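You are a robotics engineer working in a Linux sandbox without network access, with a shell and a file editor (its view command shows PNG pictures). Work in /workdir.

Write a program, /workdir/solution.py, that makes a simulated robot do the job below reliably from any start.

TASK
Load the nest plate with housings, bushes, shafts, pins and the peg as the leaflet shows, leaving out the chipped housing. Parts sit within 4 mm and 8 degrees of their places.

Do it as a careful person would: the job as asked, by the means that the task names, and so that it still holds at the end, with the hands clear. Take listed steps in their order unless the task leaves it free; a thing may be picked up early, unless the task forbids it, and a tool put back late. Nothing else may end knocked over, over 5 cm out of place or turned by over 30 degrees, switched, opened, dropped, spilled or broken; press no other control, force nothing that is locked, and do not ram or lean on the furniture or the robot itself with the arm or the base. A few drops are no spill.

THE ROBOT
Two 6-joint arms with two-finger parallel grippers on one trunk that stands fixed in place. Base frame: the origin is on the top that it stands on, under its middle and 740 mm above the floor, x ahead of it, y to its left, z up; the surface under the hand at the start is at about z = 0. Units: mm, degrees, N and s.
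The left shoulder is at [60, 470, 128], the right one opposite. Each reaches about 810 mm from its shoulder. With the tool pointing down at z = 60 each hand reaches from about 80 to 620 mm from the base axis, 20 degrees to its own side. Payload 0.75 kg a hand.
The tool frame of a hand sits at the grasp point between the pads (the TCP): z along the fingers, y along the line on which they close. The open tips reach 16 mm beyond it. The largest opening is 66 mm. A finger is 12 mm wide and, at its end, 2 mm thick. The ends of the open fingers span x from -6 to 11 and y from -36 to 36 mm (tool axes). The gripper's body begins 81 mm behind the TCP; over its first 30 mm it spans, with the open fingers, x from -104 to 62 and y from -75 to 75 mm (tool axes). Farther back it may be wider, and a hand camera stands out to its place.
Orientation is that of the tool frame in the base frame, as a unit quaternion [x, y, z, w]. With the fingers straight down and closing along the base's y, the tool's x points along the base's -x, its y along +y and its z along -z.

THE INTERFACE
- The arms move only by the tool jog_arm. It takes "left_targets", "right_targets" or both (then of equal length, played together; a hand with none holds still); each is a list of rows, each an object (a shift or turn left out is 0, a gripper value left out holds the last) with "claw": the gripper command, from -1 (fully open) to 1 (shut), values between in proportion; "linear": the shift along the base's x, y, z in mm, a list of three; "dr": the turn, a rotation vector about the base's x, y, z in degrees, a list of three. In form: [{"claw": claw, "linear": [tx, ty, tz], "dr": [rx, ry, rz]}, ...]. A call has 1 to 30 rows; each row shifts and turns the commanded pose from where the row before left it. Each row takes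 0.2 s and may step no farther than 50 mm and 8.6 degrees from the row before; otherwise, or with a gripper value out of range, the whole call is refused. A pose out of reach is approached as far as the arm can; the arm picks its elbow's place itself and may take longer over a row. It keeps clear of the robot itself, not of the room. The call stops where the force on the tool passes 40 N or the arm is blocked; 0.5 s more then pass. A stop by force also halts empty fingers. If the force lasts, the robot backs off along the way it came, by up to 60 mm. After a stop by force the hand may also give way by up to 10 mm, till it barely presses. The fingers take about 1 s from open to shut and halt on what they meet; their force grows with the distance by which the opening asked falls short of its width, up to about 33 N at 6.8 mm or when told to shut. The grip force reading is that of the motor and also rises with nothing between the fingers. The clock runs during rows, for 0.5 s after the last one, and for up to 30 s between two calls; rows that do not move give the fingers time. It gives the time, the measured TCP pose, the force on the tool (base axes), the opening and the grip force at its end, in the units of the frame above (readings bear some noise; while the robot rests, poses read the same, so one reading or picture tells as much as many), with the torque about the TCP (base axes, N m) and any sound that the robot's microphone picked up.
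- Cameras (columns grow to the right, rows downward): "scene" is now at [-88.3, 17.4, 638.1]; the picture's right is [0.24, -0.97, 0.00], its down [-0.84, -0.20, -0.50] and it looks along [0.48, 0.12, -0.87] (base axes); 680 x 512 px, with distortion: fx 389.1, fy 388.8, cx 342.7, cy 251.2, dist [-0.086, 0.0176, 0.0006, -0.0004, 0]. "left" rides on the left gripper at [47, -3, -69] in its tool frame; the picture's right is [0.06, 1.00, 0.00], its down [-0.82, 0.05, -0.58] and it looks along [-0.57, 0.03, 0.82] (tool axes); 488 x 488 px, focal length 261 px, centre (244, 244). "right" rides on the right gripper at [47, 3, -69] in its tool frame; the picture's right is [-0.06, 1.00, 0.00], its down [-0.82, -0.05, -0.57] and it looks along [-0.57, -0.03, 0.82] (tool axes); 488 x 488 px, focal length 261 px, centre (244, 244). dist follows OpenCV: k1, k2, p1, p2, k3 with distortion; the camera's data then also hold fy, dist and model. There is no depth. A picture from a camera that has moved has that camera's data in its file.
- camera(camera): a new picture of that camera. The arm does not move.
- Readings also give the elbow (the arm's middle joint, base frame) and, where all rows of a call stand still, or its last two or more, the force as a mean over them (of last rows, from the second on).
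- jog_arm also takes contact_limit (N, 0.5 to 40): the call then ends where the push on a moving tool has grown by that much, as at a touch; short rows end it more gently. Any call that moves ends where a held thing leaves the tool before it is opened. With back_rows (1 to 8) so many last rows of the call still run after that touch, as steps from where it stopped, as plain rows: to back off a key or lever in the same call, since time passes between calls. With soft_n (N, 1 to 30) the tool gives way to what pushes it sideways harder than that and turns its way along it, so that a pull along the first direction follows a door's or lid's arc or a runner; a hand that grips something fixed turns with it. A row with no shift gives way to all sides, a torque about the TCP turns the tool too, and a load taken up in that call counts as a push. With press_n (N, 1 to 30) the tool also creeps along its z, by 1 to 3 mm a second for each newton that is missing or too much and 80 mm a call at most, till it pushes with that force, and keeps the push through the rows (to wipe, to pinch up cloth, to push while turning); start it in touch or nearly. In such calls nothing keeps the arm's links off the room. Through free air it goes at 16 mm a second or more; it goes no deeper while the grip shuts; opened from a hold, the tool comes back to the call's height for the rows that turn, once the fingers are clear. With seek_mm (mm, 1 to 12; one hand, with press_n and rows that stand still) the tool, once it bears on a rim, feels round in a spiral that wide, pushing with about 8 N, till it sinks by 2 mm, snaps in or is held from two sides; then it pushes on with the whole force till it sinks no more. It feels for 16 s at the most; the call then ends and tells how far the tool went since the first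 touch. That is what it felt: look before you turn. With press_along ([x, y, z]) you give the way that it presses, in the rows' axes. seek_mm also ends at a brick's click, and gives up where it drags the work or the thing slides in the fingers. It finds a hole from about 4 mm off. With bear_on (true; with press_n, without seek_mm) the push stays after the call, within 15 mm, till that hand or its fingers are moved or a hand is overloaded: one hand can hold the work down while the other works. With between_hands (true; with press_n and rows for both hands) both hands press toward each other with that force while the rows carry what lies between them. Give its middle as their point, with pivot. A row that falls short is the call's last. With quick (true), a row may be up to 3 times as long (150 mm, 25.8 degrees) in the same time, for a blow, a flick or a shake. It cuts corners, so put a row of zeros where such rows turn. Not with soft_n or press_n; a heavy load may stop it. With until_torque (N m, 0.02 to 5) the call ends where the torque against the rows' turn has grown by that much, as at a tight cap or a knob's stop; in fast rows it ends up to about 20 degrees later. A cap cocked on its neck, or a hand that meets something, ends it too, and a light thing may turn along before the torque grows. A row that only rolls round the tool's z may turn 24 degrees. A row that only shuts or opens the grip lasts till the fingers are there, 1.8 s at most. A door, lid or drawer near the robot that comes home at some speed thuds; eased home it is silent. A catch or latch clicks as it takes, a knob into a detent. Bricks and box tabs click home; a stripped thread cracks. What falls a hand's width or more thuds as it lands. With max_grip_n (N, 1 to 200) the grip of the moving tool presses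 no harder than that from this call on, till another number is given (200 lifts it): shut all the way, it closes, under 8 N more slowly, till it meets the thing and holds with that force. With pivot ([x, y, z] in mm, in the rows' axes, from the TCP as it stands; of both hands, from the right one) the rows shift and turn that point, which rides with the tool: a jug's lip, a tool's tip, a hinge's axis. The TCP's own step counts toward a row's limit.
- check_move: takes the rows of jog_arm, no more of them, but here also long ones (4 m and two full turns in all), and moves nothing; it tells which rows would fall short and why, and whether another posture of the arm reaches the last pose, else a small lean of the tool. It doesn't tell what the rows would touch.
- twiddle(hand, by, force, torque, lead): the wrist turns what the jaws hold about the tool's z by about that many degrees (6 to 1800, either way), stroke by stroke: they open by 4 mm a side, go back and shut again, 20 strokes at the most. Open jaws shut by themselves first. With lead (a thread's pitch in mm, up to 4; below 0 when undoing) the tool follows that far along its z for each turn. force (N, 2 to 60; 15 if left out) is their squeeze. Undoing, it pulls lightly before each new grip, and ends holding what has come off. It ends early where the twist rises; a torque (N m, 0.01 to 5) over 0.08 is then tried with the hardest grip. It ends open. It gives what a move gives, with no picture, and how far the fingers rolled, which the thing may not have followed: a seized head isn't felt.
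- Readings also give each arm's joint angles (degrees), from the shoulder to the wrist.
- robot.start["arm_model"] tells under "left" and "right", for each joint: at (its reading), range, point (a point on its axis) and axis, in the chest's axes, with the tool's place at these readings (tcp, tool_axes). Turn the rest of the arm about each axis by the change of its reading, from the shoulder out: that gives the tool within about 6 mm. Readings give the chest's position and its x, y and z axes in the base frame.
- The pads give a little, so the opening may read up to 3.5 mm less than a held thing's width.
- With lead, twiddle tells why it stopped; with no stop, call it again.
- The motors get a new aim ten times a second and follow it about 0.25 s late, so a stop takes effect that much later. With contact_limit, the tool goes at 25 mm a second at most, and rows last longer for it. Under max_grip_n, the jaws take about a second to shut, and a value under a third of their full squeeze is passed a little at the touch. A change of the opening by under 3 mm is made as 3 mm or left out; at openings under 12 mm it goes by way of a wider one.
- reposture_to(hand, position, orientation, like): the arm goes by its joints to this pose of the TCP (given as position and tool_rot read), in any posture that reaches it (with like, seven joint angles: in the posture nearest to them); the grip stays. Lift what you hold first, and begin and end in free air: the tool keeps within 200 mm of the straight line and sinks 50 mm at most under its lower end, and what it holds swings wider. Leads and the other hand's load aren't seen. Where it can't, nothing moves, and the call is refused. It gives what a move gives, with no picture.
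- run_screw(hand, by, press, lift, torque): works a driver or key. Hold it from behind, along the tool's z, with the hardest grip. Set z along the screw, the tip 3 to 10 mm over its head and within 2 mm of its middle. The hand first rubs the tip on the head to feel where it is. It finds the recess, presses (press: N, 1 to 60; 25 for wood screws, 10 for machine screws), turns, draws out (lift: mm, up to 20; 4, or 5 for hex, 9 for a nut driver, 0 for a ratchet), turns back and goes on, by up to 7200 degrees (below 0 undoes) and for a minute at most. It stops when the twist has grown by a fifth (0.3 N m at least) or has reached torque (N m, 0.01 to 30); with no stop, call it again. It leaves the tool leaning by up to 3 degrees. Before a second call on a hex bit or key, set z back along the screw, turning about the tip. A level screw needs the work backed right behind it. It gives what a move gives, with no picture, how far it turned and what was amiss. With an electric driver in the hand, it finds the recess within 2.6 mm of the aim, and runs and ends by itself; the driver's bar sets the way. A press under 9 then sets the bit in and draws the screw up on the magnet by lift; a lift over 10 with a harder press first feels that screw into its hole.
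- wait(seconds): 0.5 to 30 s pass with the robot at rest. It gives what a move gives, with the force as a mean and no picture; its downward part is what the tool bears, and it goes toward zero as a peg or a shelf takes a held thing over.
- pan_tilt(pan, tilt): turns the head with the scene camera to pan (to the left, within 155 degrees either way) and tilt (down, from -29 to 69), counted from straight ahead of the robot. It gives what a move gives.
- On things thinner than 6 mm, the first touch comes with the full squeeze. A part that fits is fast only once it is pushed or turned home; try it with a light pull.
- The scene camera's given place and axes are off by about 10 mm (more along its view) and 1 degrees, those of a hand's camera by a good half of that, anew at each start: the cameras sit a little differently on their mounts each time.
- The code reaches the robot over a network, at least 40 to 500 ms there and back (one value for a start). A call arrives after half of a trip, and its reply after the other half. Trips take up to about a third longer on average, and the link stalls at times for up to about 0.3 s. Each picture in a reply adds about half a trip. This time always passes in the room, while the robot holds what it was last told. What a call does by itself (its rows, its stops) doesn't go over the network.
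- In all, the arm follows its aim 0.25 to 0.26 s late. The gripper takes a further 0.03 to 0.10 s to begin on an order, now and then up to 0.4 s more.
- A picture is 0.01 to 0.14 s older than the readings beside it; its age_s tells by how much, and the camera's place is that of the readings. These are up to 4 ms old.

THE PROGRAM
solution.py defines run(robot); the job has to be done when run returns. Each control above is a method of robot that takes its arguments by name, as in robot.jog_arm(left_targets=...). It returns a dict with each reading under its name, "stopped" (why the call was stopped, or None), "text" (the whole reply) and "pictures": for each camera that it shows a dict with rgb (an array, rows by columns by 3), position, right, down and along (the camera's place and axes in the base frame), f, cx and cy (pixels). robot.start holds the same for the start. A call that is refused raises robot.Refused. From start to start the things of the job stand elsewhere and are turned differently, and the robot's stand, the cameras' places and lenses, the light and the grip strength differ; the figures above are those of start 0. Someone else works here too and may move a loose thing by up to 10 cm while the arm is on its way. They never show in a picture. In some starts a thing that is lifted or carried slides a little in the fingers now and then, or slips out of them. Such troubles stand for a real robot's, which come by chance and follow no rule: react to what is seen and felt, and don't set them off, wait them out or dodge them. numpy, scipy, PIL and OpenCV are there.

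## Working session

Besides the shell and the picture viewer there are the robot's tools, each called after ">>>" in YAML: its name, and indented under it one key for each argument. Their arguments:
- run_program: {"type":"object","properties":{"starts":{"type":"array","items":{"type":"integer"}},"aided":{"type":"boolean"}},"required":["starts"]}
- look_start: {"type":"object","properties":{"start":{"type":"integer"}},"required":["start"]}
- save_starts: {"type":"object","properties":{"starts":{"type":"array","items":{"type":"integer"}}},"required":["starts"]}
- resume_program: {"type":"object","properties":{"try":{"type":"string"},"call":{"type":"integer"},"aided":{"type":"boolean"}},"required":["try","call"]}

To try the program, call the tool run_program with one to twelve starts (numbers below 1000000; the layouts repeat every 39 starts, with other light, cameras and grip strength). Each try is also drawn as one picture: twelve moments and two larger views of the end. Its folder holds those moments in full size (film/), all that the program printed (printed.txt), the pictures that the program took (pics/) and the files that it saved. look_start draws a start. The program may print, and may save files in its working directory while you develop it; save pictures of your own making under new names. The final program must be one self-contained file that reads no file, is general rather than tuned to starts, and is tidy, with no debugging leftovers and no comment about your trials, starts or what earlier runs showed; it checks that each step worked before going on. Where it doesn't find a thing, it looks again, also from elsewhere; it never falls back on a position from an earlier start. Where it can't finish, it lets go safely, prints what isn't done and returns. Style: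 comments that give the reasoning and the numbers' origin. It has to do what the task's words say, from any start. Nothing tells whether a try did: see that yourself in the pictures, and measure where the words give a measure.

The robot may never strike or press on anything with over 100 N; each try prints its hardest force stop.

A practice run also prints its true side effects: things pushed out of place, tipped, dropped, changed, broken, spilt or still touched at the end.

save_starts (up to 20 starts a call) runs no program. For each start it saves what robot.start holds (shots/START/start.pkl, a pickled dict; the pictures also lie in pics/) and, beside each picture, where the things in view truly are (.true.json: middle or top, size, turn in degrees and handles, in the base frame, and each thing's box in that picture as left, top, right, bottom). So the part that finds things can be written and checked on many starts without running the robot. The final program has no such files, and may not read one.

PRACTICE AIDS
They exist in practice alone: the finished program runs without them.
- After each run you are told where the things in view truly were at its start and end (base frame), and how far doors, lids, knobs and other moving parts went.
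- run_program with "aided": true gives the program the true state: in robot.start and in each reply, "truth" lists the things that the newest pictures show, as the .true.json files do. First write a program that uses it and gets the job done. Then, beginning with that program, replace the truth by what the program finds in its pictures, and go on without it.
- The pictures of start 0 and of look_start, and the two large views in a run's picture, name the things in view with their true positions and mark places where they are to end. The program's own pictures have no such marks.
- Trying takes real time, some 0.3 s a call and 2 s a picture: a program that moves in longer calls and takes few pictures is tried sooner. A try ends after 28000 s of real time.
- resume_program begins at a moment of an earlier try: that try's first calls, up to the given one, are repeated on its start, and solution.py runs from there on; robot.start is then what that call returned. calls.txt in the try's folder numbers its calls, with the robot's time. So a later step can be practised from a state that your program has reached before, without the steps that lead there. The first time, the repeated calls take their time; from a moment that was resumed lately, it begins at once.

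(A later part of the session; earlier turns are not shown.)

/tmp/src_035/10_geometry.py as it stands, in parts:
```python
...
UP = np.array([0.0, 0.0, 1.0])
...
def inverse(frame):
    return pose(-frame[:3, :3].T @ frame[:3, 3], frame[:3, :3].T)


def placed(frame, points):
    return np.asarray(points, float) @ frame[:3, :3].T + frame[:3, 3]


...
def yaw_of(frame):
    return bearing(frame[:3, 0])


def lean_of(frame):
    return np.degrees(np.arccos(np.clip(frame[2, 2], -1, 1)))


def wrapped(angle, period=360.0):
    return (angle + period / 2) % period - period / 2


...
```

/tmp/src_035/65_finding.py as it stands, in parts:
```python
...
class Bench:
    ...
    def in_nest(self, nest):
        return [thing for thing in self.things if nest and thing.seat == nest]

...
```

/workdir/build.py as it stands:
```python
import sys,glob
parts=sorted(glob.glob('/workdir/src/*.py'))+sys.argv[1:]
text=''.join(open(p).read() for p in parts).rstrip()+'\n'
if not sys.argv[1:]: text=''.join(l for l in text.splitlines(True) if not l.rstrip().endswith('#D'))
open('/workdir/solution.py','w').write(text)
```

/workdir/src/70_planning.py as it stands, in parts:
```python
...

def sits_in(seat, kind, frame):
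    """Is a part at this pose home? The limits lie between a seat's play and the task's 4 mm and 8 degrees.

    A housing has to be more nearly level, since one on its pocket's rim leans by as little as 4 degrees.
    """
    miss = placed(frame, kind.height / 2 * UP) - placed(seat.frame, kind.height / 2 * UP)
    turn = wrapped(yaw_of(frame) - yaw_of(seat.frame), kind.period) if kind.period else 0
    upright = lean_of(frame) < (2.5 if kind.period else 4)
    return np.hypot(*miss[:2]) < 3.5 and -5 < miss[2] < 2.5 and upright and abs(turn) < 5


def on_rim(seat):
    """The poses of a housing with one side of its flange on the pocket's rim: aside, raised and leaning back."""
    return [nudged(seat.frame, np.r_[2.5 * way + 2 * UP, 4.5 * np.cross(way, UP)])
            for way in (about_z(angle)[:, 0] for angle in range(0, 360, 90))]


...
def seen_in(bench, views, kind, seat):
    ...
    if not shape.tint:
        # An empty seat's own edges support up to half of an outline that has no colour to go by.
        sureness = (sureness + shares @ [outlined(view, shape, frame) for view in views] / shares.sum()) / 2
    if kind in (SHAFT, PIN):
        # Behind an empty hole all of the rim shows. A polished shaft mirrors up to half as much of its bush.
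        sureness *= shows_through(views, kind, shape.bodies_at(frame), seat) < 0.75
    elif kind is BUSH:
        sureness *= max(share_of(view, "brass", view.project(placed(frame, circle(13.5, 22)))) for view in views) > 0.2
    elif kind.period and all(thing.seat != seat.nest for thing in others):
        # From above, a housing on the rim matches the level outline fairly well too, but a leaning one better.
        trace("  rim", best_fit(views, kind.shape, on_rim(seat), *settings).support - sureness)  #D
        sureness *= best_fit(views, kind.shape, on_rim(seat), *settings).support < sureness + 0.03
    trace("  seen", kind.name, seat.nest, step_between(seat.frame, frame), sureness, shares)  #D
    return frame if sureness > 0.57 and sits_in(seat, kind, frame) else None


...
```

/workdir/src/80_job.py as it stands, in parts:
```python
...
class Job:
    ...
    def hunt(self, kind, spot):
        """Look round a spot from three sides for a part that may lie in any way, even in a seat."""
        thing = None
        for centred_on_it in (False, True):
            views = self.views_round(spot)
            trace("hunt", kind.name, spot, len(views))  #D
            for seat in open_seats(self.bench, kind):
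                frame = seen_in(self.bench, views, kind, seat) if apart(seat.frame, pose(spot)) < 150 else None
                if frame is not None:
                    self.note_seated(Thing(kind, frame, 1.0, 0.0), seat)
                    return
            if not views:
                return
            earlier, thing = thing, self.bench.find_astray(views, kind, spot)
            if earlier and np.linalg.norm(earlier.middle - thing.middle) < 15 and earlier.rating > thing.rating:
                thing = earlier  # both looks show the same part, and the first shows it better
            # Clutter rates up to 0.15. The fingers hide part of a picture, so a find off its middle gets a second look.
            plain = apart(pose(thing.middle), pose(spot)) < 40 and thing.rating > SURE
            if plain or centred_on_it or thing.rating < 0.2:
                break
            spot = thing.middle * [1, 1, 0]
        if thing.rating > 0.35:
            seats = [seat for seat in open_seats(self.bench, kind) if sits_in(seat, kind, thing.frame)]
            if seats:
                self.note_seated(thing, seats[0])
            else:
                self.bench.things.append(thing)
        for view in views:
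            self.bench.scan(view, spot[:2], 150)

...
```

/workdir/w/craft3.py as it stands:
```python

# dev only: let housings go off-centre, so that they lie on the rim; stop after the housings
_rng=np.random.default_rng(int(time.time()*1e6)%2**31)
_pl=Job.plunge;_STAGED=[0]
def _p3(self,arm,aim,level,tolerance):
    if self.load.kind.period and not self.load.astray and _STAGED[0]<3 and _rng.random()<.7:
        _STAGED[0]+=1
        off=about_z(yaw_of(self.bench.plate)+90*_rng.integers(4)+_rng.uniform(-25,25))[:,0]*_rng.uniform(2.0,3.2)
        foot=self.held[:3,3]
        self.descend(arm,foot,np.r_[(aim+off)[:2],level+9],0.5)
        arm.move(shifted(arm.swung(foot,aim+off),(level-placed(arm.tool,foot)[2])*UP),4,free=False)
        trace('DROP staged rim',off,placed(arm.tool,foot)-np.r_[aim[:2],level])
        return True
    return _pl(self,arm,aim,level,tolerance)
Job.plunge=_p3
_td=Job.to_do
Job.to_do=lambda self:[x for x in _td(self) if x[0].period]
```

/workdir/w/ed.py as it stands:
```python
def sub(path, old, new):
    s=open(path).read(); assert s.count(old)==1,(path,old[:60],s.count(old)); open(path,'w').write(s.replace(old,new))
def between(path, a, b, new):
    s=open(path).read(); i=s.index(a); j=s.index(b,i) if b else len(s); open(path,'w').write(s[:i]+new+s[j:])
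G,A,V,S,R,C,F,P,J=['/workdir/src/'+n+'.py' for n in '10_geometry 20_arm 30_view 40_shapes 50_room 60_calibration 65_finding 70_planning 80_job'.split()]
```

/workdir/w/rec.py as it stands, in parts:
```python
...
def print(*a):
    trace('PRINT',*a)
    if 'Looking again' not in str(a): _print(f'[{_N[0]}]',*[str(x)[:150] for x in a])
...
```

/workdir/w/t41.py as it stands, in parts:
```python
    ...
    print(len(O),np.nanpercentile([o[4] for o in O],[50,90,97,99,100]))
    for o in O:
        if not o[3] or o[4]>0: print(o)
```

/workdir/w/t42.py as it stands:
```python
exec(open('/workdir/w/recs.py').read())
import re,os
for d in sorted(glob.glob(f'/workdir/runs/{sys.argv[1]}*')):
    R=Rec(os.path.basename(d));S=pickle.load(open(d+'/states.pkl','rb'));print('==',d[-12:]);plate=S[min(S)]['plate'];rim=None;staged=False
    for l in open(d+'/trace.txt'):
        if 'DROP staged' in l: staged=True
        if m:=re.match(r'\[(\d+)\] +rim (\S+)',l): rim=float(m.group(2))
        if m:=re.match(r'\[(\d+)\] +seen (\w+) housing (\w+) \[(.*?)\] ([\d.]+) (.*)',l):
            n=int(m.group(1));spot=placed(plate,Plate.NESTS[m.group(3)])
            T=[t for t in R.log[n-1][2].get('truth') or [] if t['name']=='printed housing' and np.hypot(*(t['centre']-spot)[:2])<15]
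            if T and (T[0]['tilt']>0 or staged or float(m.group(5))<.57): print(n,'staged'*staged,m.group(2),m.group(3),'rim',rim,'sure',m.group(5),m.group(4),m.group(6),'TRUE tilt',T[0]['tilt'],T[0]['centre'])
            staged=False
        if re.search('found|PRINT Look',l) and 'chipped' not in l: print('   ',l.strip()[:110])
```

```bash
cd /workdir; python3 - <<'E'
exec(open('w/ed.py').read())
between(P,'def sits_in','def on_rim','''def bare_housing(bench, kind, seat):
    """While a housing holds nothing, it shows well enough to tell if it is caught on its pocket's rim."""
    return kind.period and all(thing.kind is kind for thing in bench.in_nest(seat.nest))


def sits_in(bench, kind, seat, frame):
    """Is a part at this pose home? The limits lie between a seat's play and the task's 4 mm and 8 degrees."""
    miss = placed(inverse(seat.frame) @ frame, kind.height / 2 * UP) - kind.height / 2 * UP
    turn = wrapped(yaw_of(frame) - yaw_of(seat.frame), kind.period) if kind.period else 0
    # On the rim a housing is aside by more than its 1.6 mm of play, and leans by 4 to 5 degrees.
    if bare_housing(bench, kind, seat) and (abs(miss[:2]).max() > 2.2 or lean_of(frame) > 2.5):
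        return False
    return np.hypot(*miss[:2]) < 3.5 and -5 < miss[2] < 2.5 and lean_of(frame) < 4 and abs(turn) < 5


''')
sub(P,'''    elif kind.period and all(thing.seat != seat.nest for thing in others):
''','''    elif bare_housing(bench, kind, seat):
''')
sub(P,'sits_in(seat, kind, frame) else None','sits_in(bench, kind, seat, frame) else None')
sub(J,'sits_in(seat, kind, thing.frame)','sits_in(self.bench, kind, seat, thing.frame)')
s=open('w/t41.py').read().replace("if 0: ","").replace("    for o in O:\n        if not o[3] or o[4]>0: print(o)","    print([o[:3] for o in O if not o[3]])")
open('w/t41.py','w').write(s)
E
grep -n sits_in src/*.py; time python3 w/t41.py
```

```text
src/70_planning.py:58:def sits_in(bench, kind, seat, frame):
src/70_planning.py:115:    return frame if sureness > 0.57 and sits_in(bench, kind, seat, frame) else None
src/80_job.py:196:            seats = [seat for seat in open_seats(self.bench, kind) if sits_in(self.bench, kind, seat, thing.frame)]
tilted [[0.   0.13]
 [0.   0.11]
 [0.   0.09]
 [0.   0.11]
 [0.   0.12]
 [0.   0.05]]
level refused 14 of 444 [0.02 0.02 0.03 0.03 0.04 0.04 0.04 0.06 0.07 0.08 0.08 0.13 0.15  nan  nan]
386 [-0.05  0.01  0.06  0.1   0.22]
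[('030_start317', 342, 'A1'), ('030_start317', 342, 'A2'), ('030_start321', 186, 'B1'), ('030_start321', 349, 'B1'), ('030_start321', 349, 'A2'), ('030_start321', 451, 'B1'), ('032_start324', 276, 'B1'), ('032_start324', 468, 'B1'), ('032_start326', 483, 'B1'), ('032_start327', 232, 'B3'), ('032_start328', 438, 'B3'), ('034_start334', 281, 'A2'), ('034_start337', 329, 'B1'), ('034_start339', 105, 'A1'), ('034_start341', 104, 'B2'), ('034_start341', 331, 'B1'), ('034_start341', 331, 'A2'), ('034_start345', 301, 'A2'), ('035_start348', 165, 'A3'), ('035_start348', 310, 'A3'), ('035_start349', 464, 'B3'), ('035_start349', 464, 'B1')]
real	1m3.861s
user	1m58.158s
sys	0m3.967s
```

```bash
cd /workdir; python3 build.py w/rec.py w/craft3.py
```

```text
(no output)
```

>>> run_program:
  starts: [358,365,366,367,368,369]
  aided: true

```text
start 358: the program ran to its end; ended at 420 s after 257 calls; force stops 0; side effects: none; picture: runs/037_start358/film.png
truly, at the start (base frame, mm): printed housing middle [129.0, 38.0, 10.0], turned -161.0 degrees; printed housing middle [81.0, 255.0, 12.0], turned -55.0 degrees; flanged bush middle [396.0, -230.0, 11.0], turned 54.0 degrees; steel shaft middle [219.0, -272.0, 38.0], turned -92.0 degrees; thick pin middle [113.0, -322.0, 29.0], turned -88.0 degrees; printed housing middle [273.0, 408.0, 10.0], turned -28.0 degrees; printed housing middle [456.0, 517.0, 12.0], turned -3.0 degrees; flanged bush middle [332.0, -465.0, 11.0], turned 41.0 degrees; steel shaft middle [217.0, -327.0, 38.0], turned -92.0 degrees; thick pin middle [434.0, -147.0, 29.0], turned -62.0 degrees; printed housing middle [431.0, 390.0, 10.0], turned 16.0 degrees; printed housing middle [168.0, 296.0, 12.0], turned 90.0 degrees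; flanged bush middle [356.0, -353.0, 11.0], turned 164.0 degrees; steel shaft middle [214.0, -383.0, 38.0], turned -92.0 degrees; thick pin middle [125.0, -112.0, 29.0], turned 111.0 degrees; ready peg middle [385.0, 10.0, 17.0], turned -171.0 degrees
truly, at the end (base frame, mm): printed housing middle [318.0, -58.0, 24.0], turned -91.0 degrees; printed housing middle [318.0, 26.0, 26.0], turned -89.0 degrees; flanged bush middle [396.0, -230.0, 11.0], turned 54.0 degrees; steel shaft middle [219.0, -272.0, 38.0], turned -92.0 degrees; thick pin middle [113.0, -322.0, 29.0], turned -88.0 degrees; printed housing middle [318.0, 111.0, 24.0], turned -90.0 degrees; printed housing middle [232.0, -59.0, 26.0], turned -91.0 degrees; flanged bush middle [332.0, -465.0, 11.0], turned 41.0 degrees; steel shaft middle [217.0, -327.0, 38.0], turned -92.0 degrees; thick pin middle [434.0, -147.0, 29.0], turned -62.0 degrees; printed housing middle [233.0, 27.0, 24.0], turned -90.0 degrees; printed housing middle [231.0, 111.0, 26.0], turned 90.0 degrees; flanged bush middle [356.0, -353.0, 11.0], turned 164.0 degrees; steel shaft middle [214.0, -383.0, 38.0], turned -92.0 degrees; thick pin middle [125.0, -112.0, 29.0], turned 111.0 degrees; ready peg middle [385.0, 10.0, 17.0], turned -171.0 degrees
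[257] The plate is loaded.

start 365: the program ran to its end; ended at 359 s after 218 calls; force stops 0; side effects: none; picture: runs/037_start365/film.png
truly, at the start (base frame, mm): printed housing middle [67.0, 229.0, 10.0], turned 55.0 degrees; printed housing middle [163.0, 151.0, 12.0], turned -20.0 degrees; flanged bush middle [106.0, -10.0, 11.0], turned -78.0 degrees; steel shaft middle [270.0, -219.0, 38.0], turned -90.0 degrees; thick pin middle [202.0, -248.0, 29.0], turned -10.0 degrees; printed housing middle [482.0, 400.0, 10.0], turned -79.0 degrees; printed housing middle [317.0, 319.0, 12.0], turned 64.0 degrees; flanged bush middle [362.0, -442.0, 11.0], turned -38.0 degrees; steel shaft middle [270.0, -275.0, 38.0], turned -90.0 degrees; thick pin middle [285.0, -446.0, 29.0], turned 100.0 degrees; printed housing middle [599.0, 541.0, 10.0], turned -16.0 degrees; printed housing middle [201.0, 394.0, 12.0], turned -173.0 degrees; flanged bush middle [512.0, -423.0, 11.0], turned -83.0 degrees; steel shaft middle [270.0, -331.0, 38.0], turned -90.0 degrees; thick pin middle [455.0, -8.0, 29.0], turned -15.0 degrees; ready peg middle [666.0, -292.0, 17.0], turned 64.0 degrees
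truly, at the end (base frame, mm): printed housing middle [367.0, 161.0, 24.0], turned 90.0 degrees; printed housing middle [281.0, 162.0, 26.0], turned -90.0 degrees; flanged bush middle [106.0, -10.0, 11.0], turned -78.0 degrees; steel shaft middle [270.0, -219.0, 38.0], turned -90.0 degrees; thick pin middle [202.0, -248.0, 29.0], turned -10.0 degrees; printed housing middle [282.0, 78.0, 24.0], turned -90.0 degrees; printed housing middle [367.0, 78.0, 26.0], turned 90.0 degrees; flanged bush middle [362.0, -442.0, 11.0], turned -38.0 degrees; steel shaft middle [270.0, -275.0, 38.0], turned -90.0 degrees; thick pin middle [285.0, -446.0, 29.0], turned 100.0 degrees; printed housing middle [368.0, -9.0, 24.0], turned -90.0 degrees; printed housing middle [282.0, -9.0, 26.0], turned 90.0 degrees; flanged bush middle [512.0, -423.0, 11.0], turned -83.0 degrees; steel shaft middle [270.0, -331.0, 38.0], turned -90.0 degrees; thick pin middle [455.0, -8.0, 29.0], turned -15.0 degrees; ready peg middle [666.0, -292.0, 17.0], turned 64.0 degrees
[218] The plate is loaded.

start 366: the program ran to its end; ended at 393 s after 245 calls; force stops 0; side effects: none; picture: runs/037_start366/film.png
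truly, at the start (base frame, mm): printed housing middle [386.0, 502.0, 10.0], turned -79.0 degrees; printed housing middle [371.0, 602.0, 12.0], turned 36.0 degrees; flanged bush middle [457.0, 193.0, 11.0], turned -13.0 degrees; steel shaft middle [270.0, -119.0, 38.0], turned -90.0 degrees; thick pin middle [418.0, -123.0, 29.0], turned -42.0 degrees; printed housing middle [274.0, 434.0, 10.0], turned 133.0 degrees; printed housing middle [140.0, 203.0, 12.0], turned 166.0 degrees; flanged bush middle [365.0, -48.0, 11.0], turned 5.0 degrees; steel shaft middle [270.0, -175.0, 38.0], turned -90.0 degrees; thick pin middle [477.0, -57.0, 29.0], turned -42.0 degrees; printed housing middle [620.0, 535.0, 10.0], turned 51.0 degrees; printed housing middle [477.0, 310.0, 12.0], turned 139.0 degrees; flanged bush middle [468.0, -236.0, 11.0], turned -97.0 degrees; steel shaft middle [270.0, -231.0, 38.0], turned -90.0 degrees; thick pin middle [208.0, -89.0, 29.0], turned 137.0 degrees; ready peg middle [302.0, -311.0, 17.0], turned 4.0 degrees
truly, at the end (base frame, mm): printed housing middle [369.0, 92.0, 24.0], turned -90.0 degrees; printed housing middle [283.0, 92.0, 26.0], turned -90.0 degrees; flanged bush middle [457.0, 193.0, 11.0], turned -13.0 degrees; steel shaft middle [270.0, -119.0, 38.0], turned -90.0 degrees; thick pin middle [418.0, -123.0, 29.0], turned -42.0 degrees; printed housing middle [369.0, 261.0, 24.0], turned 90.0 degrees; printed housing middle [283.0, 262.0, 26.0], turned -90.0 degrees; flanged bush middle [365.0, -48.0, 11.0], turned 5.0 degrees; steel shaft middle [270.0, -175.0, 38.0], turned -90.0 degrees; thick pin middle [477.0, -57.0, 29.0], turned -42.0 degrees; printed housing middle [283.0, 177.0, 24.0], turned -90.0 degrees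; printed housing middle [369.0, 177.0, 26.0], turned 90.0 degrees; flanged bush middle [468.0, -236.0, 11.0], turned -97.0 degrees; steel shaft middle [270.0, -231.0, 38.0], turned -90.0 degrees; thick pin middle [208.0, -89.0, 29.0], turned 137.0 degrees; ready peg middle [302.0, -311.0, 17.0], turned 4.0 degrees
[245] The plate is loaded.

start 367: the program ran to its end; ended at 572 s after 308 calls; force stops 0; side effects: none; picture: runs/037_start367/film.png
truly, at the start (base frame, mm): printed housing middle [468.0, 37.0, 10.0], turned 41.0 degrees; printed housing middle [527.0, 272.0, 12.0], turned 103.0 degrees; flanged bush middle [561.0, -450.0, 11.0], turned 29.0 degrees; steel shaft middle [269.0, -270.0, 38.0], turned -86.0 degrees; thick pin middle [487.0, -495.0, 29.0], turned -7.0 degrees; printed housing middle [310.0, 195.0, 10.0], turned 42.0 degrees; printed housing middle [342.0, 288.0, 12.0], turned 25.0 degrees; flanged bush middle [92.0, -253.0, 11.0], turned -81.0 degrees; steel shaft middle [272.0, -325.0, 38.0], turned -86.0 degrees; thick pin middle [406.0, -258.0, 29.0], turned 16.0 degrees; printed housing middle [504.0, 410.0, 10.0], turned 102.0 degrees; printed housing middle [140.0, 301.0, 12.0], turned 100.0 degrees; flanged bush middle [166.0, -282.0, 11.0], turned -25.0 degrees; steel shaft middle [276.0, -381.0, 38.0], turned -86.0 degrees; thick pin middle [569.0, -309.0, 29.0], turned -37.0 degrees; ready peg middle [386.0, -348.0, 17.0], turned 145.0 degrees
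truly, at the end (base frame, mm): printed housing middle [367.0, -108.0, 24.0], turned 90.0 degrees; printed housing middle [282.0, -108.0, 26.0], turned 90.0 degrees; flanged bush middle [561.0, -450.0, 11.0], turned 29.0 degrees; steel shaft middle [269.0, -270.0, 38.0], turned -86.0 degrees; thick pin middle [487.0, -495.0, 29.0], turned -7.0 degrees; printed housing middle [283.0, -22.0, 24.0], turned 90.0 degrees; printed housing middle [367.0, -22.0, 26.0], turned 90.0 degrees; flanged bush middle [92.0, -253.0, 11.0], turned -81.0 degrees; steel shaft middle [272.0, -325.0, 38.0], turned -86.0 degrees; thick pin middle [406.0, -258.0, 29.0], turned 16.0 degrees; printed housing middle [367.0, 61.0, 24.0], turned 90.0 degrees; printed housing middle [281.0, 61.0, 26.0], turned 90.0 degrees; flanged bush middle [166.0, -282.0, 11.0], turned -25.0 degrees; steel shaft middle [276.0, -381.0, 38.0], turned -86.0 degrees; thick pin middle [569.0, -309.0, 29.0], turned -37.0 degrees; ready peg middle [386.0, -348.0, 17.0], turned 145.0 degrees
[308] The plate is loaded.

start 368: the program ran to its end; ended at 500 s after 254 calls; force stops 0; side effects: none; picture: runs/037_start368/film.png
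truly, at the start (base frame, mm): printed housing middle [309.0, 507.0, 10.0], turned -10.0 degrees; printed housing middle [486.0, 46.0, 12.0], turned 128.0 degrees; flanged bush middle [469.0, -33.0, 11.0], turned -14.0 degrees; steel shaft middle [292.0, -257.0, 38.0], turned -91.0 degrees; thick pin middle [560.0, -276.0, 29.0], turned -115.0 degrees; printed housing middle [574.0, 398.0, 10.0], turned -93.0 degrees; printed housing middle [195.0, 131.0, 12.0], turned 45.0 degrees; flanged bush middle [389.0, -180.0, 11.0], turned 128.0 degrees; steel shaft middle [291.0, -313.0, 38.0], turned -91.0 degrees; thick pin middle [143.0, -97.0, 29.0], turned -10.0 degrees; printed housing middle [297.0, 397.0, 10.0], turned -93.0 degrees; printed housing middle [209.0, 279.0, 12.0], turned 129.0 degrees; flanged bush middle [520.0, -380.0, 11.0], turned 12.0 degrees; steel shaft middle [290.0, -369.0, 38.0], turned -91.0 degrees; thick pin middle [139.0, -329.0, 29.0], turned 175.0 degrees; ready peg middle [348.0, -442.0, 17.0], turned -118.0 degrees
truly, at the end (base frame, mm): printed housing middle [367.0, 161.0, 24.0], turned -89.0 degrees; printed housing middle [283.0, -8.0, 26.0], turned 90.0 degrees; flanged bush middle [469.0, -33.0, 11.0], turned -14.0 degrees; steel shaft middle [292.0, -257.0, 38.0], turned -91.0 degrees; thick pin middle [560.0, -276.0, 29.0], turned -115.0 degrees; printed housing middle [369.0, -8.0, 24.0], turned -90.0 degrees; printed housing middle [369.0, 76.0, 26.0], turned 90.0 degrees; flanged bush middle [389.0, -180.0, 11.0], turned 128.0 degrees; steel shaft middle [291.0, -313.0, 38.0], turned -91.0 degrees; thick pin middle [143.0, -97.0, 29.0], turned -10.0 degrees; printed housing middle [282.0, 77.0, 24.0], turned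 -90.0 degrees; printed housing middle [282.0, 162.0, 26.0], turned 90.0 degrees; flanged bush middle [520.0, -380.0, 11.0], turned 12.0 degrees; steel shaft middle [290.0, -369.0, 38.0], turned -91.0 degrees; thick pin middle [139.0, -329.0, 29.0], turned 175.0 degrees; ready peg middle [348.0, -442.0, 17.0], turned -118.0 degrees
[254] The plate is loaded.

start 369: the program ran to its end; ended at 422 s after 197 calls; force stops 0; side effects: none; picture: runs/037_start369/film.png
truly, at the start (base frame, mm): printed housing middle [71.0, 118.0, 10.0], turned -24.0 degrees; printed housing middle [207.0, 319.0, 12.0], turned -92.0 degrees; flanged bush middle [506.0, -373.0, 11.0], turned 20.0 degrees; steel shaft middle [240.0, -267.0, 38.0], turned -90.0 degrees; thick pin middle [71.0, -162.0, 29.0], turned -152.0 degrees; printed housing middle [231.0, 451.0, 10.0], turned -86.0 degrees; printed housing middle [445.0, 451.0, 12.0], turned 81.0 degrees; flanged bush middle [378.0, -198.0, 11.0], turned 35.0 degrees; steel shaft middle [240.0, -323.0, 38.0], turned -90.0 degrees; thick pin middle [289.0, -192.0, 29.0], turned -91.0 degrees; printed housing middle [353.0, 393.0, 10.0], turned 177.0 degrees; printed housing middle [412.0, 129.0, 12.0], turned 135.0 degrees; flanged bush middle [113.0, -245.0, 11.0], turned -178.0 degrees; steel shaft middle [240.0, -379.0, 38.0], turned -90.0 degrees; thick pin middle [164.0, -56.0, 29.0], turned -138.0 degrees; ready peg middle [555.0, -198.0, 17.0], turned -146.0 degrees
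truly, at the end (base frame, mm): printed housing middle [317.0, 162.0, 24.0], turned 90.0 degrees; printed housing middle [231.0, 163.0, 26.0], turned -90.0 degrees; flanged bush middle [506.0, -373.0, 11.0], turned 20.0 degrees; steel shaft middle [240.0, -267.0, 38.0], turned -90.0 degrees; thick pin middle [71.0, -162.0, 29.0], turned -152.0 degrees; printed housing middle [319.0, -9.0, 24.0], turned 90.0 degrees; printed housing middle [318.0, 76.0, 26.0], turned 89.0 degrees; flanged bush middle [378.0, -198.0, 11.0], turned 35.0 degrees; steel shaft middle [240.0, -323.0, 38.0], turned -90.0 degrees; thick pin middle [289.0, -192.0, 29.0], turned -91.0 degrees; printed housing middle [231.0, 78.0, 24.0], turned 90.0 degrees; printed housing middle [233.0, -9.0, 26.0], turned 90.0 degrees; flanged bush middle [113.0, -245.0, 11.0], turned -178.0 degrees; steel shaft middle [240.0, -379.0, 38.0], turned -90.0 degrees; thick pin middle [164.0, -56.0, 29.0], turned -138.0 degrees; ready peg middle [555.0, -198.0, 17.0], turned -146.0 degrees
[197] The plate is loaded.
```

```bash
cd /workdir; python3 w/t42.py 037 | cut -c1-150; rm -rf /tmp/src_037; cp -r src /tmp/src_037; python3 build.py; awk 'length>120' solution.py | head; grep -nE "trace|#D|pickle|open\(" solution.py; python3 -m pyflakes solution.py 2>&1 | head; python3 -c "import solution"; wc -l solution.py; grep -niE "trial|earlier run|start [0-9]|starts" solution.py
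```

```text
== 037_start358
57 staged green B2 rim 0.3 sure 0.00 -4.1  0.6  0.1 -0.1  0.  -0.8 [1.] TRUE tilt 4 [231.0, 23.0, 26.0]
    [57] PRINT Looking again: a green housing does not seem to sit in B2.
64  green B2 rim 0.05 sure 0.00 -4.   0.7  0.2  0.   0.2 -1.  [1. 1. 1.] TRUE tilt 4 [231.0, 23.0, 26.0]
    [64]   found [227.2  27.1  26.3] lean 4.28 0.88 cpu 2.97
140 staged green A3 rim -0.0 sure 0.75  0.1 -0.2 -0.   0.  -0.1 -0.8 [1.] TRUE tilt 0 [318.0, -58.0, 24.0]
166 staged blue A2 rim 0.08 sure 0.00 -3.   0.1  0.1  0.   0.   0.  [1.] TRUE tilt 4 [317.0, 25.0, 28.0]
    [166] PRINT Looking again: a blue housing does not seem to sit in A2.
173  blue A2 rim 0.08 sure 0.00 -3.2  0.9  0.1  0.   0.2 -0.4 [1. 1. 1.] TRUE tilt 4 [317.0, 25.0, 28.0]
    [173]   found [313.3  29.   27.6] lean 3.75 0.94 cpu 3.42
== 037_start365
56 staged green B2 rim 0.34 sure 0.00 -4.   0.6  0.1 -0.   0.   0.7 [1.] TRUE tilt 4 [281.0, 73.0, 26.0]
    [56] PRINT Looking again: a green housing does not seem to sit in B2.
63  green B2 rim 0.05 sure 0.00 -4.6  0.3  0.6  0.   0.2  0.6 [1. 1. 1.] TRUE tilt 4 [281.0, 73.0, 26.0]
    [63]   found [281.7  74.4  26.4] lean 4.34 0.88 cpu 3.01
114 staged green B2 rim -0.12 sure 0.92  1.  -0.2 -0.  -0.   0.   0.4 [1.] TRUE tilt 0 [282.0, 78.0, 24.0]
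164 staged blue A2 rim 0.02 sure 0.88  0.7  0.3  0.  -0.   0.  -0.1 [1.] TRUE tilt 0 [367.0, 78.0, 26.0]
== 037_start366
59 staged green B2 rim 0.51 sure 0.00 -1.9  0.3  0.   0.  -0.   1.6 [1.] TRUE tilt 4 [282.0, 174.0, 26.0]
    [59] PRINT Looking again: a green housing does not seem to sit in B2.
66  green B2 rim 0.02 sure 0.84 -4.2 -0.5  0.6  0.   0.2  0.6 [1. 1. 1.] TRUE tilt 4 [282.0, 174.0, 26.0]
    [66]   found [288.3 177.2  26.5] lean 4.15 0.89 cpu 3.00
110 staged green A3 rim 0.33 sure 0.00 -1.   2.9  0.   0.1 -0.   0.7 [1.] TRUE tilt 5 [364.0, 91.0, 26.0]
    [110] PRINT Looking again: a green housing does not seem to sit in A3.
117  green A3 rim 0.07 sure 0.00 -0.5  3.7  0.4  0.1 -0.   0.9 [1. 1. 1.] TRUE tilt 5 [364.0, 91.0, 26.0]
    [117]   found [372.1  96.5  25.9] lean 3.92 0.86 cpu 3.10
175 staged green B2 rim -0.08 sure 0.87 -0.2 -0.3 -0.   0.  -0.1  0.4 [1.] TRUE tilt 0 [283.0, 177.0, 24.0]
== 037_start367
87 staged green B2 rim 0.55 sure 0.00  1.  -1.2  0.   0.  -0.  -0.3 [1.] TRUE tilt 4 [283.0, -18.0, 26.0]
    [87] PRINT Looking again: a green housing does not seem to sit in B2.
94  green B2 rim 0.1 sure 0.00  6.  -1.1  0.8  0.  -0.2  0.2 [1. 1. 1.] TRUE tilt 4 [283.0, -18.0, 26.0]
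    [94]   found [278.2 -21.   26.3] lean 3.94 0.91 cpu 3.06
151 staged green A3 rim 0.17 sure 0.00  0.7 -1.2  0.   0.  -0.  -2.3 [1.] TRUE tilt 5 [361.0, -107.0, 26.0]
    [151] PRINT Looking again: a green housing does not seem to sit in A3.
158  green A3 rim 0.02 sure 0.33  0.6  0.2  0.2 -0.  -0.  -0.8 [1. 1. 1.] TRUE tilt 5 [361.0, -107.0, 26.0]
    [158]   found [ 355.5 -111.1   26.3] lean 4.95 0.72 cpu 3.35
241 staged blue A2 rim -0.05 sure 0.95  1.   0.6 -0.  -0.   0.1  0.1 [1.] TRUE tilt 0 [367.0, -22.0, 26.0]
    [245] PRINT Looking again: a blue housing has gone from under the hand.
    [252]   found [535.2 206.   11.5] lean 0.00 0.94 cpu 3.51
    [259]   found [535.  206.1  11.5] lean 0.00 0.94 cpu 3.60
266  blue A2 rim 0.03 sure 0.00  1.   1.3 -0.3 -0.1  0.1  0.1 [1.  1.  0.9] TRUE tilt 0 [367.0, -22.0, 26.0]
301  blue A2 rim 0.04 sure 0.00  0.9  0.9 -0.1 -0.  -0.  -2.5 [1.  1.  0.9] TRUE tilt 0 [367.0, -22.0, 26.0]
== 037_start368
60 staged green A1 rim 0.43 sure 0.00  1.1 -3.2  0.   0.   0.   0.3 [1.] TRUE tilt 5 [373.0, 163.0, 26.0]
    [60] PRINT Looking again: a green housing does not seem to sit in A1.
67  green A1 rim 0.13 sure 0.00  0.4 -5.3  0.7 -0.   0.   0.3 [1. 1. 1.] TRUE tilt 5 [373.0, 163.0, 26.0]
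    [67]   found [379.5 161.4  26.6] lean 5.87 0.87 cpu 2.94
114 staged green A1 rim 0.46 sure 0.00 -0.2 -1.9  0.  -0.  -0.  -0.7 [1.] TRUE tilt 5 [372.0, 162.0, 26.0]
    [114] PRINT Looking again: a green housing does not seem to sit in A1.
121  green A1 rim 0.12 sure 0.00 -1.  -4.5  0.8 -0.  -0.  -0.3 [1. 1. 1.] TRUE tilt 5 [372.0, 162.0, 26.0]
    [121]   found [378.5 160.1  26.3] lean 5.21 0.89 cpu 3.78
180 staged green A3 rim -0.15 sure 0.93  0.1 -1.   0.   0.   0.  -0.3 [1.] TRUE tilt 0 [369.0, -8.0, 24.0]
== 037_start369
63 staged green B2 rim -0.14 sure 1.00  1.   1.3 -0.   0.   0.1 -0.3 [1.] TRUE tilt 0 [231.0, 78.0, 24.0]
88 staged green A1 rim -0.06 sure 0.89  0.5  0.9  0.   0.   0.  -0.3 [1.] TRUE tilt 0 [317.0, 162.0, 24.0]
123 staged green A3 rim -0.22 sure 0.99  0.4 -1.1  0.  -0.   0.1 -0.1 [0.9] TRUE tilt 0 [319.0, -9.0, 24.0]
python3.13: No module named pyflakes
2144 solution.py
781:        # A hand that starts in touch with something has a few steps to get clear.
1014:    def starts_among(middles):
1022:    def fitted(starts):
1023:        for _, start in sorted(starts, key=lambda pair: -pair[0])[:16]:
1033:    starts, near, wide = [], np.arange(-6, 7, 3), np.arange(-12, 13, 3)
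1039:            starts += starts_among((ray + grid(near, near, [0])).reshape(-1, 3))
1040:    best = max(fitted(starts), key=lambda pair: pair[1], default=(pose(), 0.0))
1042:        again = fitted(starts_among(placed(best[0], kind.height / 2 * UP) + grid(wide, wide, wide)))
```

```bash
cd /workdir; cat src/20_arm.py src/50_room.py src/60_calibration.py
```

```text
# ---------------------------------------------------------------- arms

# Link lengths and joint ranges, as robot.start["arm_model"] gives them.
SHOULDERS = {"left": np.array([60.0, 470.0, 128.0]), "right": np.array([60.0, -470.0, 128.0])}
UPPER_ARM, FOREARM, HAND = np.array([59.5, 0.0, 300.0]), 300.0, 200.0
JOINT_LOW = np.array([-175, -104, 2, -175, -105, -175.0])
JOINT_HIGH = np.array([175, 70, 178, 175, 126, 175.0])
# The hand cameras' nominal poses in the tool frame.
MOUNTS = {"left": pose([47, -3, -67.85], turned([-28.07, -26.43, 83.65])),
          "right": pose([47, 3, -67.9], turned([-26.86, -28.51, 90.22]))}
OPEN = 66.0
# Measured: each joint rests this far beyond its command (sag), less what friction holds back (play),
# without load and for each 300 mm of the lever on which the hand's weight pulls.
SAG, SAG_BY_LEVER = np.array([0, -0.1, -0.05, 0, 0.0, 0]), np.array([0, 0.8, 0.6, 0.5, 0.5, 0])
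PLAY, PLAY_BY_LEVER = np.array([0.33, 0.15, 0.15, 0.18, 0.18, 0.36]), np.array([0, 0.4, 0.35, 0.3, 0.3, 0])


def forward(shoulder, joints):
    """Tool pose for the six joint angles."""
    frame = about_z(joints[0]) @ about_y(joints[1])
    elbow = shoulder + frame @ UPPER_ARM
    frame = frame @ about_y(joints[2])
    wrist = elbow + FOREARM * frame[:, 2]
    frame = frame @ about_z(joints[3]) @ about_y(joints[4]) @ about_z(joints[5])
    return pose(wrist + HAND * frame[:, 2], frame)


def backward(shoulder, tool):
    """Joint angles (elbow up) for a tool pose; beyond reach, those of the stretched arm."""
    wrist = tool[:3, 3] - HAND * tool[:3, 2] - shoulder
    upper, crank = np.linalg.norm(UPPER_ARM), np.arctan2(UPPER_ARM[0], UPPER_ARM[2])
    bend = np.arccos(np.clip((wrist @ wrist - upper ** 2 - FOREARM ** 2) / (2 * upper * FOREARM), -1, 1))
    lift = (np.arctan2(np.hypot(*wrist[:2]), wrist[2])
            - np.arctan2(FOREARM * np.sin(bend), upper + FOREARM * np.cos(bend)))
    arm = np.r_[bearing(wrist), np.degrees([lift - crank, bend + crank])]
    rest = (about_z(arm[0]) @ about_y(arm[1] + arm[2])).T @ tool[:3, :3]
    return np.r_[arm, bearing(rest[:, 2]), lean_of(rest), bearing([-rest[2, 0], rest[2, 1]])]


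def levers(joints):
    """Horizontal lever of the hand's middle about each joint, in units of 300 mm."""
    tool = forward(np.zeros(3), np.r_[0, joints[1:]])
    hand, elbow = tool[:3, 3] - HAND / 2 * tool[:3, 2], about_y(joints[1]) @ UPPER_ARM
    return np.array([0, hand[0], hand[0] - elbow[0], hand[1], HAND / 2 * tool[0, 2], 0]) / 300


def camera_pose(picture):
    axes = np.array([picture["right"], picture["down"], picture["along"]], float).T
    return pose(picture["position"], Rotation.from_matrix(axes).as_matrix())


def paced(poses, stride):
    """Thin out a dense list of poses to rows of at most stride mm, starting and ending gently."""
    steps = [step_between(a, b) for a, b in zip(poses, poses[1:])]
    # 6.5 degrees a row leave room below the robot's 8.6 for the friction to be made up.
    length = np.cumsum([0] + [max(np.linalg.norm(s[:3]) / stride, np.linalg.norm(s[3:]) / 6.5) for s in steps])
    count = int(length[-1]) + 3
    speed = np.minimum(1, (0.5 + np.minimum(np.arange(count), np.arange(count)[::-1])) / 2)
    marks = np.interp(np.cumsum(speed) / speed.sum() * length[-1], length, np.arange(len(poses)))
    whole = np.minimum(marks.astype(int), len(steps) - 1)
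    return [nudged(poses[i], steps[i] * (mark - i)) for i, mark in zip(whole, marks)]


class Setback(Exception):
    """Something went otherwise than planned; the job looks again and plans anew."""


class NoWay(Setback):
    """A move was not begun, because something stands in its way."""


class Arm:
    """An arm with its calibration, and with moves that make up for its soft, sticky joints.

    Poses are true poses; joint angles are as the motors read them.
    """

    def __init__(self, robot, side):
        self.robot, self.side, self.shoulder = robot, side, SHOULDERS[side]
        self.errors = np.zeros(12)  # of the six joint readings and of the camera's mount
        self.opening = OPEN
        self.note(robot.start)
        self.command, self.command_known = self.joints, False
        self.shunned = []  # the poses in which something went wrong
        self.way = np.ones(6)  # the direction in which each joint moved last
        self.learned = np.zeros((2, 6))  # what the lag has differed from its model, for either direction

    def note(self, reading):
        """Take in a reading. Its joint angles are rounded to 0.1 degrees; its position sharpens them."""
        sign = -1 if self.side == "left" else 1
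        joints = np.delete(reading[self.side + "_joint angles"], 2) * [sign, 1, 1, sign, 1, sign]
        here = forward(self.shoulder, joints)[:3, 3]
        slopes = np.array([forward(self.shoulder, joints + step)[:3, 3] - here for step in np.eye(6)])
        miss = reading[self.side + "_position"] - here
        self.joints = joints + slopes @ np.linalg.solve(slopes.T @ slopes + 10 * np.eye(3), miss)
        self.width, self.stopped = reading[self.side + "_width"], reading.get("stopped")

    @property
    def tool(self):
        return forward(self.shoulder, self.joints + self.errors[:6])

    def joints_for(self, tool):
        return backward(self.shoulder, tool) - self.errors[:6]

    def camera_at(self, joints, errors):
        return nudged(forward(self.shoulder, joints + errors[:6]), errors[6:]) @ MOUNTS[self.side]

    def look(self):
        picture = self.robot.camera(camera=self.side)["pictures"][self.side]
        view = View(picture, self.camera_at(self.joints, self.errors))
        view.hide([placed(self.tool, body) for body in finger_bodies(self.width)])
        return view

    def lag(self, joints):
        lever = levers(joints)
        return (SAG + SAG_BY_LEVER * lever - self.way * (PLAY + PLAY_BY_LEVER * abs(lever))
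                + self.learned[(self.way > 0).astype(int), range(6)])

    def reset_to(self, joints):
        """Rows count from the commanded pose, which a stop leaves unknown; this makes it known again."""
        goal = forward(self.shoulder, joints)
        try:
            self.note(self.robot.reposture_to(hand=self.side, position=goal[:3, 3].tolist(),
                                              orientation=Rotation.from_matrix(goal[:3, :3]).as_quat().tolist()))
        except self.robot.Refused:
            return  # the estimate is good enough to get to a freer place, where this is tried again
        self.command, self.command_known = joints, not self.stopped

    def play(self, rows):
        """Run rows; False if they fell short. A stop, by force or because a part fell, is a setback."""
        for first in range(0, len(rows), 30):
            part = [dict(row, claw=1 - 2 * self.opening / OPEN) for row in rows[first:first + 30]]
            try:
                reply = self.robot.jog_arm(**{self.side + "_targets": part})
                self.note(reply)
            except self.robot.Refused as refusal:
                self.stopped = f"a move was refused: {refusal}"
            if self.stopped or "out of reach" in reply["text"]:
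                self.command, self.command_known = self.joints - self.lag(self.joints), False
                if self.stopped:
                    raise Setback(self.stopped.split(";")[0])
                return False
        return True

    def follow(self, poses, free=True):
        """Pass through the poses, one a row. A move that ends in free air teaches the joints' lag."""
        rows, last, aim = [], self.joints, forward(self.shoulder, self.command)
        for joints in map(self.joints_for, poses):
            moving = abs(joints - last) > 0.05  # less than that is lost in the readings' rounding
            self.way = np.where(moving, np.sign(joints - last), self.way)
            self.command = np.where(moving, joints - self.lag(joints), self.command)
            last, before, aim = np.where(moving, joints, last), aim, forward(self.shoulder, self.command)
            shift, turn = aim[:3, 3] - before[:3, 3], turn_of(aim[:3, :3] @ before[:3, :3].T)
            count = 1 + int(max(np.linalg.norm(shift) / 49, np.linalg.norm(turn) / 8.5))
            rows += [{"linear": (shift / count).tolist(), "dr": (turn / count).tolist()}] * count
        moved = last != self.joints
        if not self.play(rows + [{}]):
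            return False
        if free:
            surprise = self.joints - self.command - self.lag(last)
            self.learned[(self.way > 0).astype(int), range(6)] += 0.7 * moved * np.clip(surprise, -1, 1)
        return True

    def move(self, goal, stride=20.0, free=True):
        """A short straight move."""
        start = self.tool
        return self.follow(paced([start, goal], stride), free)

    def swung(self, point, spot):
        """The present pose with the wrist turned just so far that a point of the tool is over a spot.

        The wrist joints have short levers, so their friction costs tenths of a millimetre,
        where that of the shoulder and elbow costs several.
        """
        wrist = placed(self.tool, [0, 0, -HAND])
        lever = placed(self.tool, point) - wrist
        shift = np.r_[(spot - placed(self.tool, point))[:2], 0]
        rotation = turned(np.degrees(np.cross(UP, shift) / lever[2]))
        return pose(wrist - rotation @ wrist, rotation) @ self.tool

    def set_fingers(self, opening):
        """A row that only moves the fingers lasts till they are there; the second lets the grip build up."""
        self.opening = opening
        self.play([{}, {}])


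# ---------------------------------------------------------------- keeping clear

# Solid from its top down, over a rectangle of these half sides that is widened by the radius.
Obstacle = collections.namedtuple("Obstacle", "frame half radius top")

# The head's pole with its foot, and each arm's base plate and turret.
ROBOT = [Obstacle(pose(), (0, 0), 30, 700), Obstacle(pose(), (0, 0), 54, 90)] + [
    Obstacle(standing(*shoulder[:2]), (0, 0), radius, top)
    for shoulder in SHOULDERS.values() for radius, top in ((108, 10), (75, 220))]
ROBOT_BODIES = [placed(part.frame, barrel(part.radius + 5, 0, min(part.top, 500))) for part in ROBOT]
# Nothing on the bench or the loaded plate is higher than 78 mm; the rest is for the arm's sag.
OVER_ALL = 92.0


def box(low, high, spacing=13):
    """Points on the faces of a box. With 13 mm between them, no 16 mm shaft gets in unnoticed."""
    points = grid(*(np.linspace(a, b, 2 + (b - a) // spacing) for a, b in zip(low, high)))
    return points[((points == low) | (points == high)).any(1)]


# Behind the fingers: their rail, the hand camera, the camera block opposite, and the wrist, which stays high.
GRIPPER = np.vstack([box([-30, -75, -111], [30, 75, -81]), box([43, -15, -97], [62, 15, -75]),
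                     box([-108, -25, -150], [-58, 25, -98]), box([-45, -45, -245], [45, 45, -140], 46)])


def gripper_points(opening):
    """Points all over the gripper, in the tool frame. A finger's faces are spanned between rings of its corners."""
    corners = np.array(finger_bodies(opening))
    rings = corners[:, [[0, 1, 3, 2], [6, 4, 5, 7], [6, 8, 9, 7], [10, 12, 13, 11]]]
    rings = np.linspace(rings, np.roll(rings, 1, 2), 3, endpoint=False, axis=2)
    faces = [np.linspace(rings[:, first], rings[:, first + 1], count) for first, count in ((0, 6), (2, 4))]
    return np.vstack([*(face.reshape(-1, 3) for face in faces), GRIPPER])


def clearance(points, obstacles):
    """The least distance of any of the points from any of the obstacles."""
    frames, halves, radii, tops = map(np.array, zip(*obstacles))
    local = (points - frames[:, None, :3, 3]) @ frames[:, :3, :3]
    aside = np.linalg.norm(np.maximum(abs(local[..., :2]) - halves[:, None], 0), axis=2) - radii[:, None]
    return np.hypot(np.maximum(aside, 0), np.maximum(local[..., 2] - tops[:, None], 0)).min()


def base_room(arm, joints):
    """As check_move shows, the robot keeps the gripper 0 to 18 mm clear of a drum as wide as the
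    arm's base plate and 100 mm high, going by the joints' readings. This is the room left."""
    tool, drum = forward(arm.shoulder, joints), Obstacle(standing(*arm.shoulder[:2]), (0, 0), 108, 100)
    return np.inf if apart(tool, drum.frame) > 300 else clearance(placed(tool, gripper_points(55)), [drum])


def strain(arm, tool):
    """How awkward a pose is: 0 when easy, infinite near the joints' ends or with the arm almost straight."""
    joints = arm.joints_for(tool)
    inside = (joints > JOINT_LOW + [5, 5, 33, 5, 120, 12]) & (joints < JOINT_HIGH - [5, 5, 15, 5, 5, 12])
    room = base_room(arm, joints) if inside.all() else 0
    if room == 0:
        return np.inf
    return np.sum(np.square([max(0, 65 - joints[2]) / 15, joints[3] / 40, joints[5] / 100, max(0, 20 - room) / 5]))


def passable(arm, tool):
    """Near a straight elbow or wrist the joints would have to race to follow the rows."""
    joints = arm.joints_for(tool)
    inside = (joints > JOINT_LOW + [3, 3, 23, 45, 113, 3]) & (joints < JOINT_HIGH - [3, 3, 3, 45, 3, 3])
    return inside.all() and base_room(arm, joints) > 0


def polar(arm, tool):
    """A tool pose as radius, bearing and height about the shoulder, heading from that bearing, and tilt."""
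    offset, heading = tool[:3, 3] - arm.shoulder, heading_of(tool)
    tilt = bearing([-tool[2, 2], tool[:3, 2] @ about_z(heading)[:, 0]])
    return np.array([np.hypot(*offset[:2]), bearing(offset), tool[2, 3], wrapped(heading - bearing(offset)), tilt])


def from_polar(arm, radius, angle, height, heading, tilt):
    return hand_pose(np.r_[(arm.shoulder + radius * about_z(angle)[:, 0])[:2], height], angle + heading, tilt)


def route(arm, goal, points, obstacles):
    """Poses from here to the goal, in an arc round the shoulder; drawn in, raised or untilted if need be."""
    start, end = polar(arm, arm.tool), polar(arm, goal)
    # Where it is tight at either end, the way between need be no roomier.
    wanted = np.clip(min(clearance(placed(tool, points), obstacles) for tool in (arm.tool, goal)) - 2, 1, 25)
    ways = []
    for rise, radius, tilt in itertools.product((0, 60, 130, 200), (np.inf, 420, 300), (1, 0)):
        corners = np.array([start, start, end, end])
        corners[1:3, 0] = np.minimum(corners[1:3, 0], radius)
        corners[1:3, 2] += rise
        corners[1:3, 4] *= tilt
        poses = [from_polar(arm, *stop) for a, b in zip(corners, corners[1:]) if (a != b).any()
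                 for stop in np.linspace(a, b, 31)[1:]] + [goal]
        rooms = np.array([clearance(placed(tool, points), obstacles) for tool in poses])
        # A hand that starts in touch with something has a few steps to get clear.
        room, smooth = rooms[min((rooms > 0).argmax(), 4):].min(), all(passable(arm, tool) for tool in poses)
        if room > 0:
            ways.append((smooth, room, poses))
        if smooth and room >= wanted:
            break
    if not ways:
        arm.shunned.append(goal)
        raise NoWay(f"the {arm.side} hand has no free way")
    return [arm.tool] + max(ways, key=lambda way: way[:2])[2]


def wall_behind(view, leaflet):
    """The pegboard, as an obstacle. Its raised lower edge is the longest, strongest line behind the leaflet."""
    # The stand's base plate is 193 mm deep, and the sheet hides the bench up to 330 mm to either side.
    depths, across = np.arange(190, 460, 4), np.r_[-560:-329:10, 330:561:10]
    best = 4.0, leaflet @ standing(193, 0)
    for yaw in range(-12, 13):
        frame = leaflet @ standing(0, 0, 0, yaw)
        pixels = view.project(placed(frame, grid(depths, across, [0]))).reshape(len(depths), -1, 2)
        steps = abs(np.diff(sample(view.rgb, pixels).mean(2), axis=0)) * view.shows(pixels[1:])
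        line = np.percentile(steps, 40, axis=1)
        if line.max() > best[0]:
            # Seen from the head, that edge lies up to 35 mm behind the board's face.
            best = line.max(), frame @ standing(depths[line.argmax()] - 35, 0)
    return Obstacle(best[1] @ standing(500, 0), (500, 2000), 0, 2000)


# ---------------------------------------------------------------- calibration

# How far the joints' readings (degrees) and a hand camera's mount (mm, degrees) may be off.
ARM_SPREAD = np.array([2.5, 2.5, 2.5, 2.5, 2.5, 2.5, 6, 6, 6, 0.6, 0.6, 0.6])
# Viewpoints round the plate: swing from the line to the shoulder, distance from the plate, height.
VIEWPOINTS = [(0, 100, 240), (65, 70, 150), (0, 230, 140), (-65, 70, 150), (0, 10, 190)]

# The pose, in a hand camera's frame, of the plate or of the hand's own fingertips, with points seen on it.
Sighting = collections.namedtuple("Sighting", "arm joints of_plate seen points")


def facing(arm, spot, swing, distance, height, obstacles):
    """A pose in which the hand camera sees a spot, moved to or from the shoulder till it is free and in reach."""
    inward = np.r_[(arm.shoulder - spot)[:2], 0] / np.linalg.norm((arm.shoulder - spot)[:2])
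    for retreat in sorted(range(480, -161, -20), key=abs):
        away = distance * about_z(swing) @ inward + retreat * inward
        # Close to the shoulder the hand has to go beyond the spot and look back under itself.
        sense = 1 if away @ inward > -0.5 * np.linalg.norm(away) else -1
        # The camera is 47 mm behind and 68 mm above the TCP; 26 degrees from the fingers' way it sees past them.
        dip = bearing([height + 68, sense * np.linalg.norm(away) + 47])
        tool = hand_pose(np.r_[(spot + away)[:2], height], bearing(-sense * away), np.clip(dip - 26, -35, 30))
        if dip > -20 and strain(arm, tool) < 4 and clearance(placed(tool, gripper_points(OPEN)), obstacles) > 35:
            return tool
    return None


def sighting_of(arm, view, shape, found):
    if found.support < 0.75 or found.count < 50:
        return []
    points = shape.edges(view, found.frame)[0]
    points = points[view.shows(view.project(placed(found.frame, points)))]
    return [Sighting(arm, arm.joints, isinstance(shape, Plate), inverse(view.frame) @ found.frame,
                     points[::len(points) // 16])]


def sight_plate(arm, view, plate):
    """Measure the plate with a hand camera whose pose may still be several centimetres and degrees off."""
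    guess, _ = best_match(view, Plate.pattern(), plate, (64, 64, 8))
    found = fit([view], Plate(), shifted(guess, Plate.TOP * UP), [15, 15, 15, 4, 4, 4], (14, 10, 7, 4, 2.5, 2))
    return sighting_of(arm, view, Plate(), found)


def sight_fingertips(arm, view):
    """The plate fixes the camera's mount to about 2 mm; the fingertips in its picture do the rest."""
    view.hidden[:] = 0
    found = fit([view], Fingertips(), arm.tool, [2, 2, 2, 0.3, 0.3, 0.3], (10, 6, 3, 2))
    return sighting_of(arm, view, Fingertips(), found)


def calibrate(arms, sightings, plate):
    """Set the arms' errors so that all sightings agree on one level plate, and return that plate's pose."""
    def unpack(x):
        return standing(x[0], x[1], Plate.TOP, x[2]), dict(zip(arms, x[3:].reshape(-1, 12)))

    def misses(x):
        frame, errors = unpack(x)
        rows = [(x - start)[:3] / [20, 20, 3], (x[3:].reshape(-1, 12) / ARM_SPREAD).ravel()]
        for arm, joints, of_plate, seen, points in sightings:
            thing = frame if of_plate else forward(arm.shoulder, joints + errors[arm][:6])
            rays = placed(inverse(arm.camera_at(joints, errors[arm])) @ thing, points), placed(seen, points)
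            # A ray is good to about 1/400 rad, the rounding of the joints' readings included.
            rows.append(400 * np.subtract(*(ray / np.linalg.norm(ray, axis=1, keepdims=True) for ray in rays)).ravel())
        return np.concatenate(rows)

    start = np.r_[plate[:2, 3], yaw_of(plate), np.ravel([arm.errors for arm in arms])]
    frame, errors = unpack(least_squares(misses, start, loss="soft_l1", f_scale=3).x)
    for arm in arms:
        arm.errors = errors[arm]
    return frame
```

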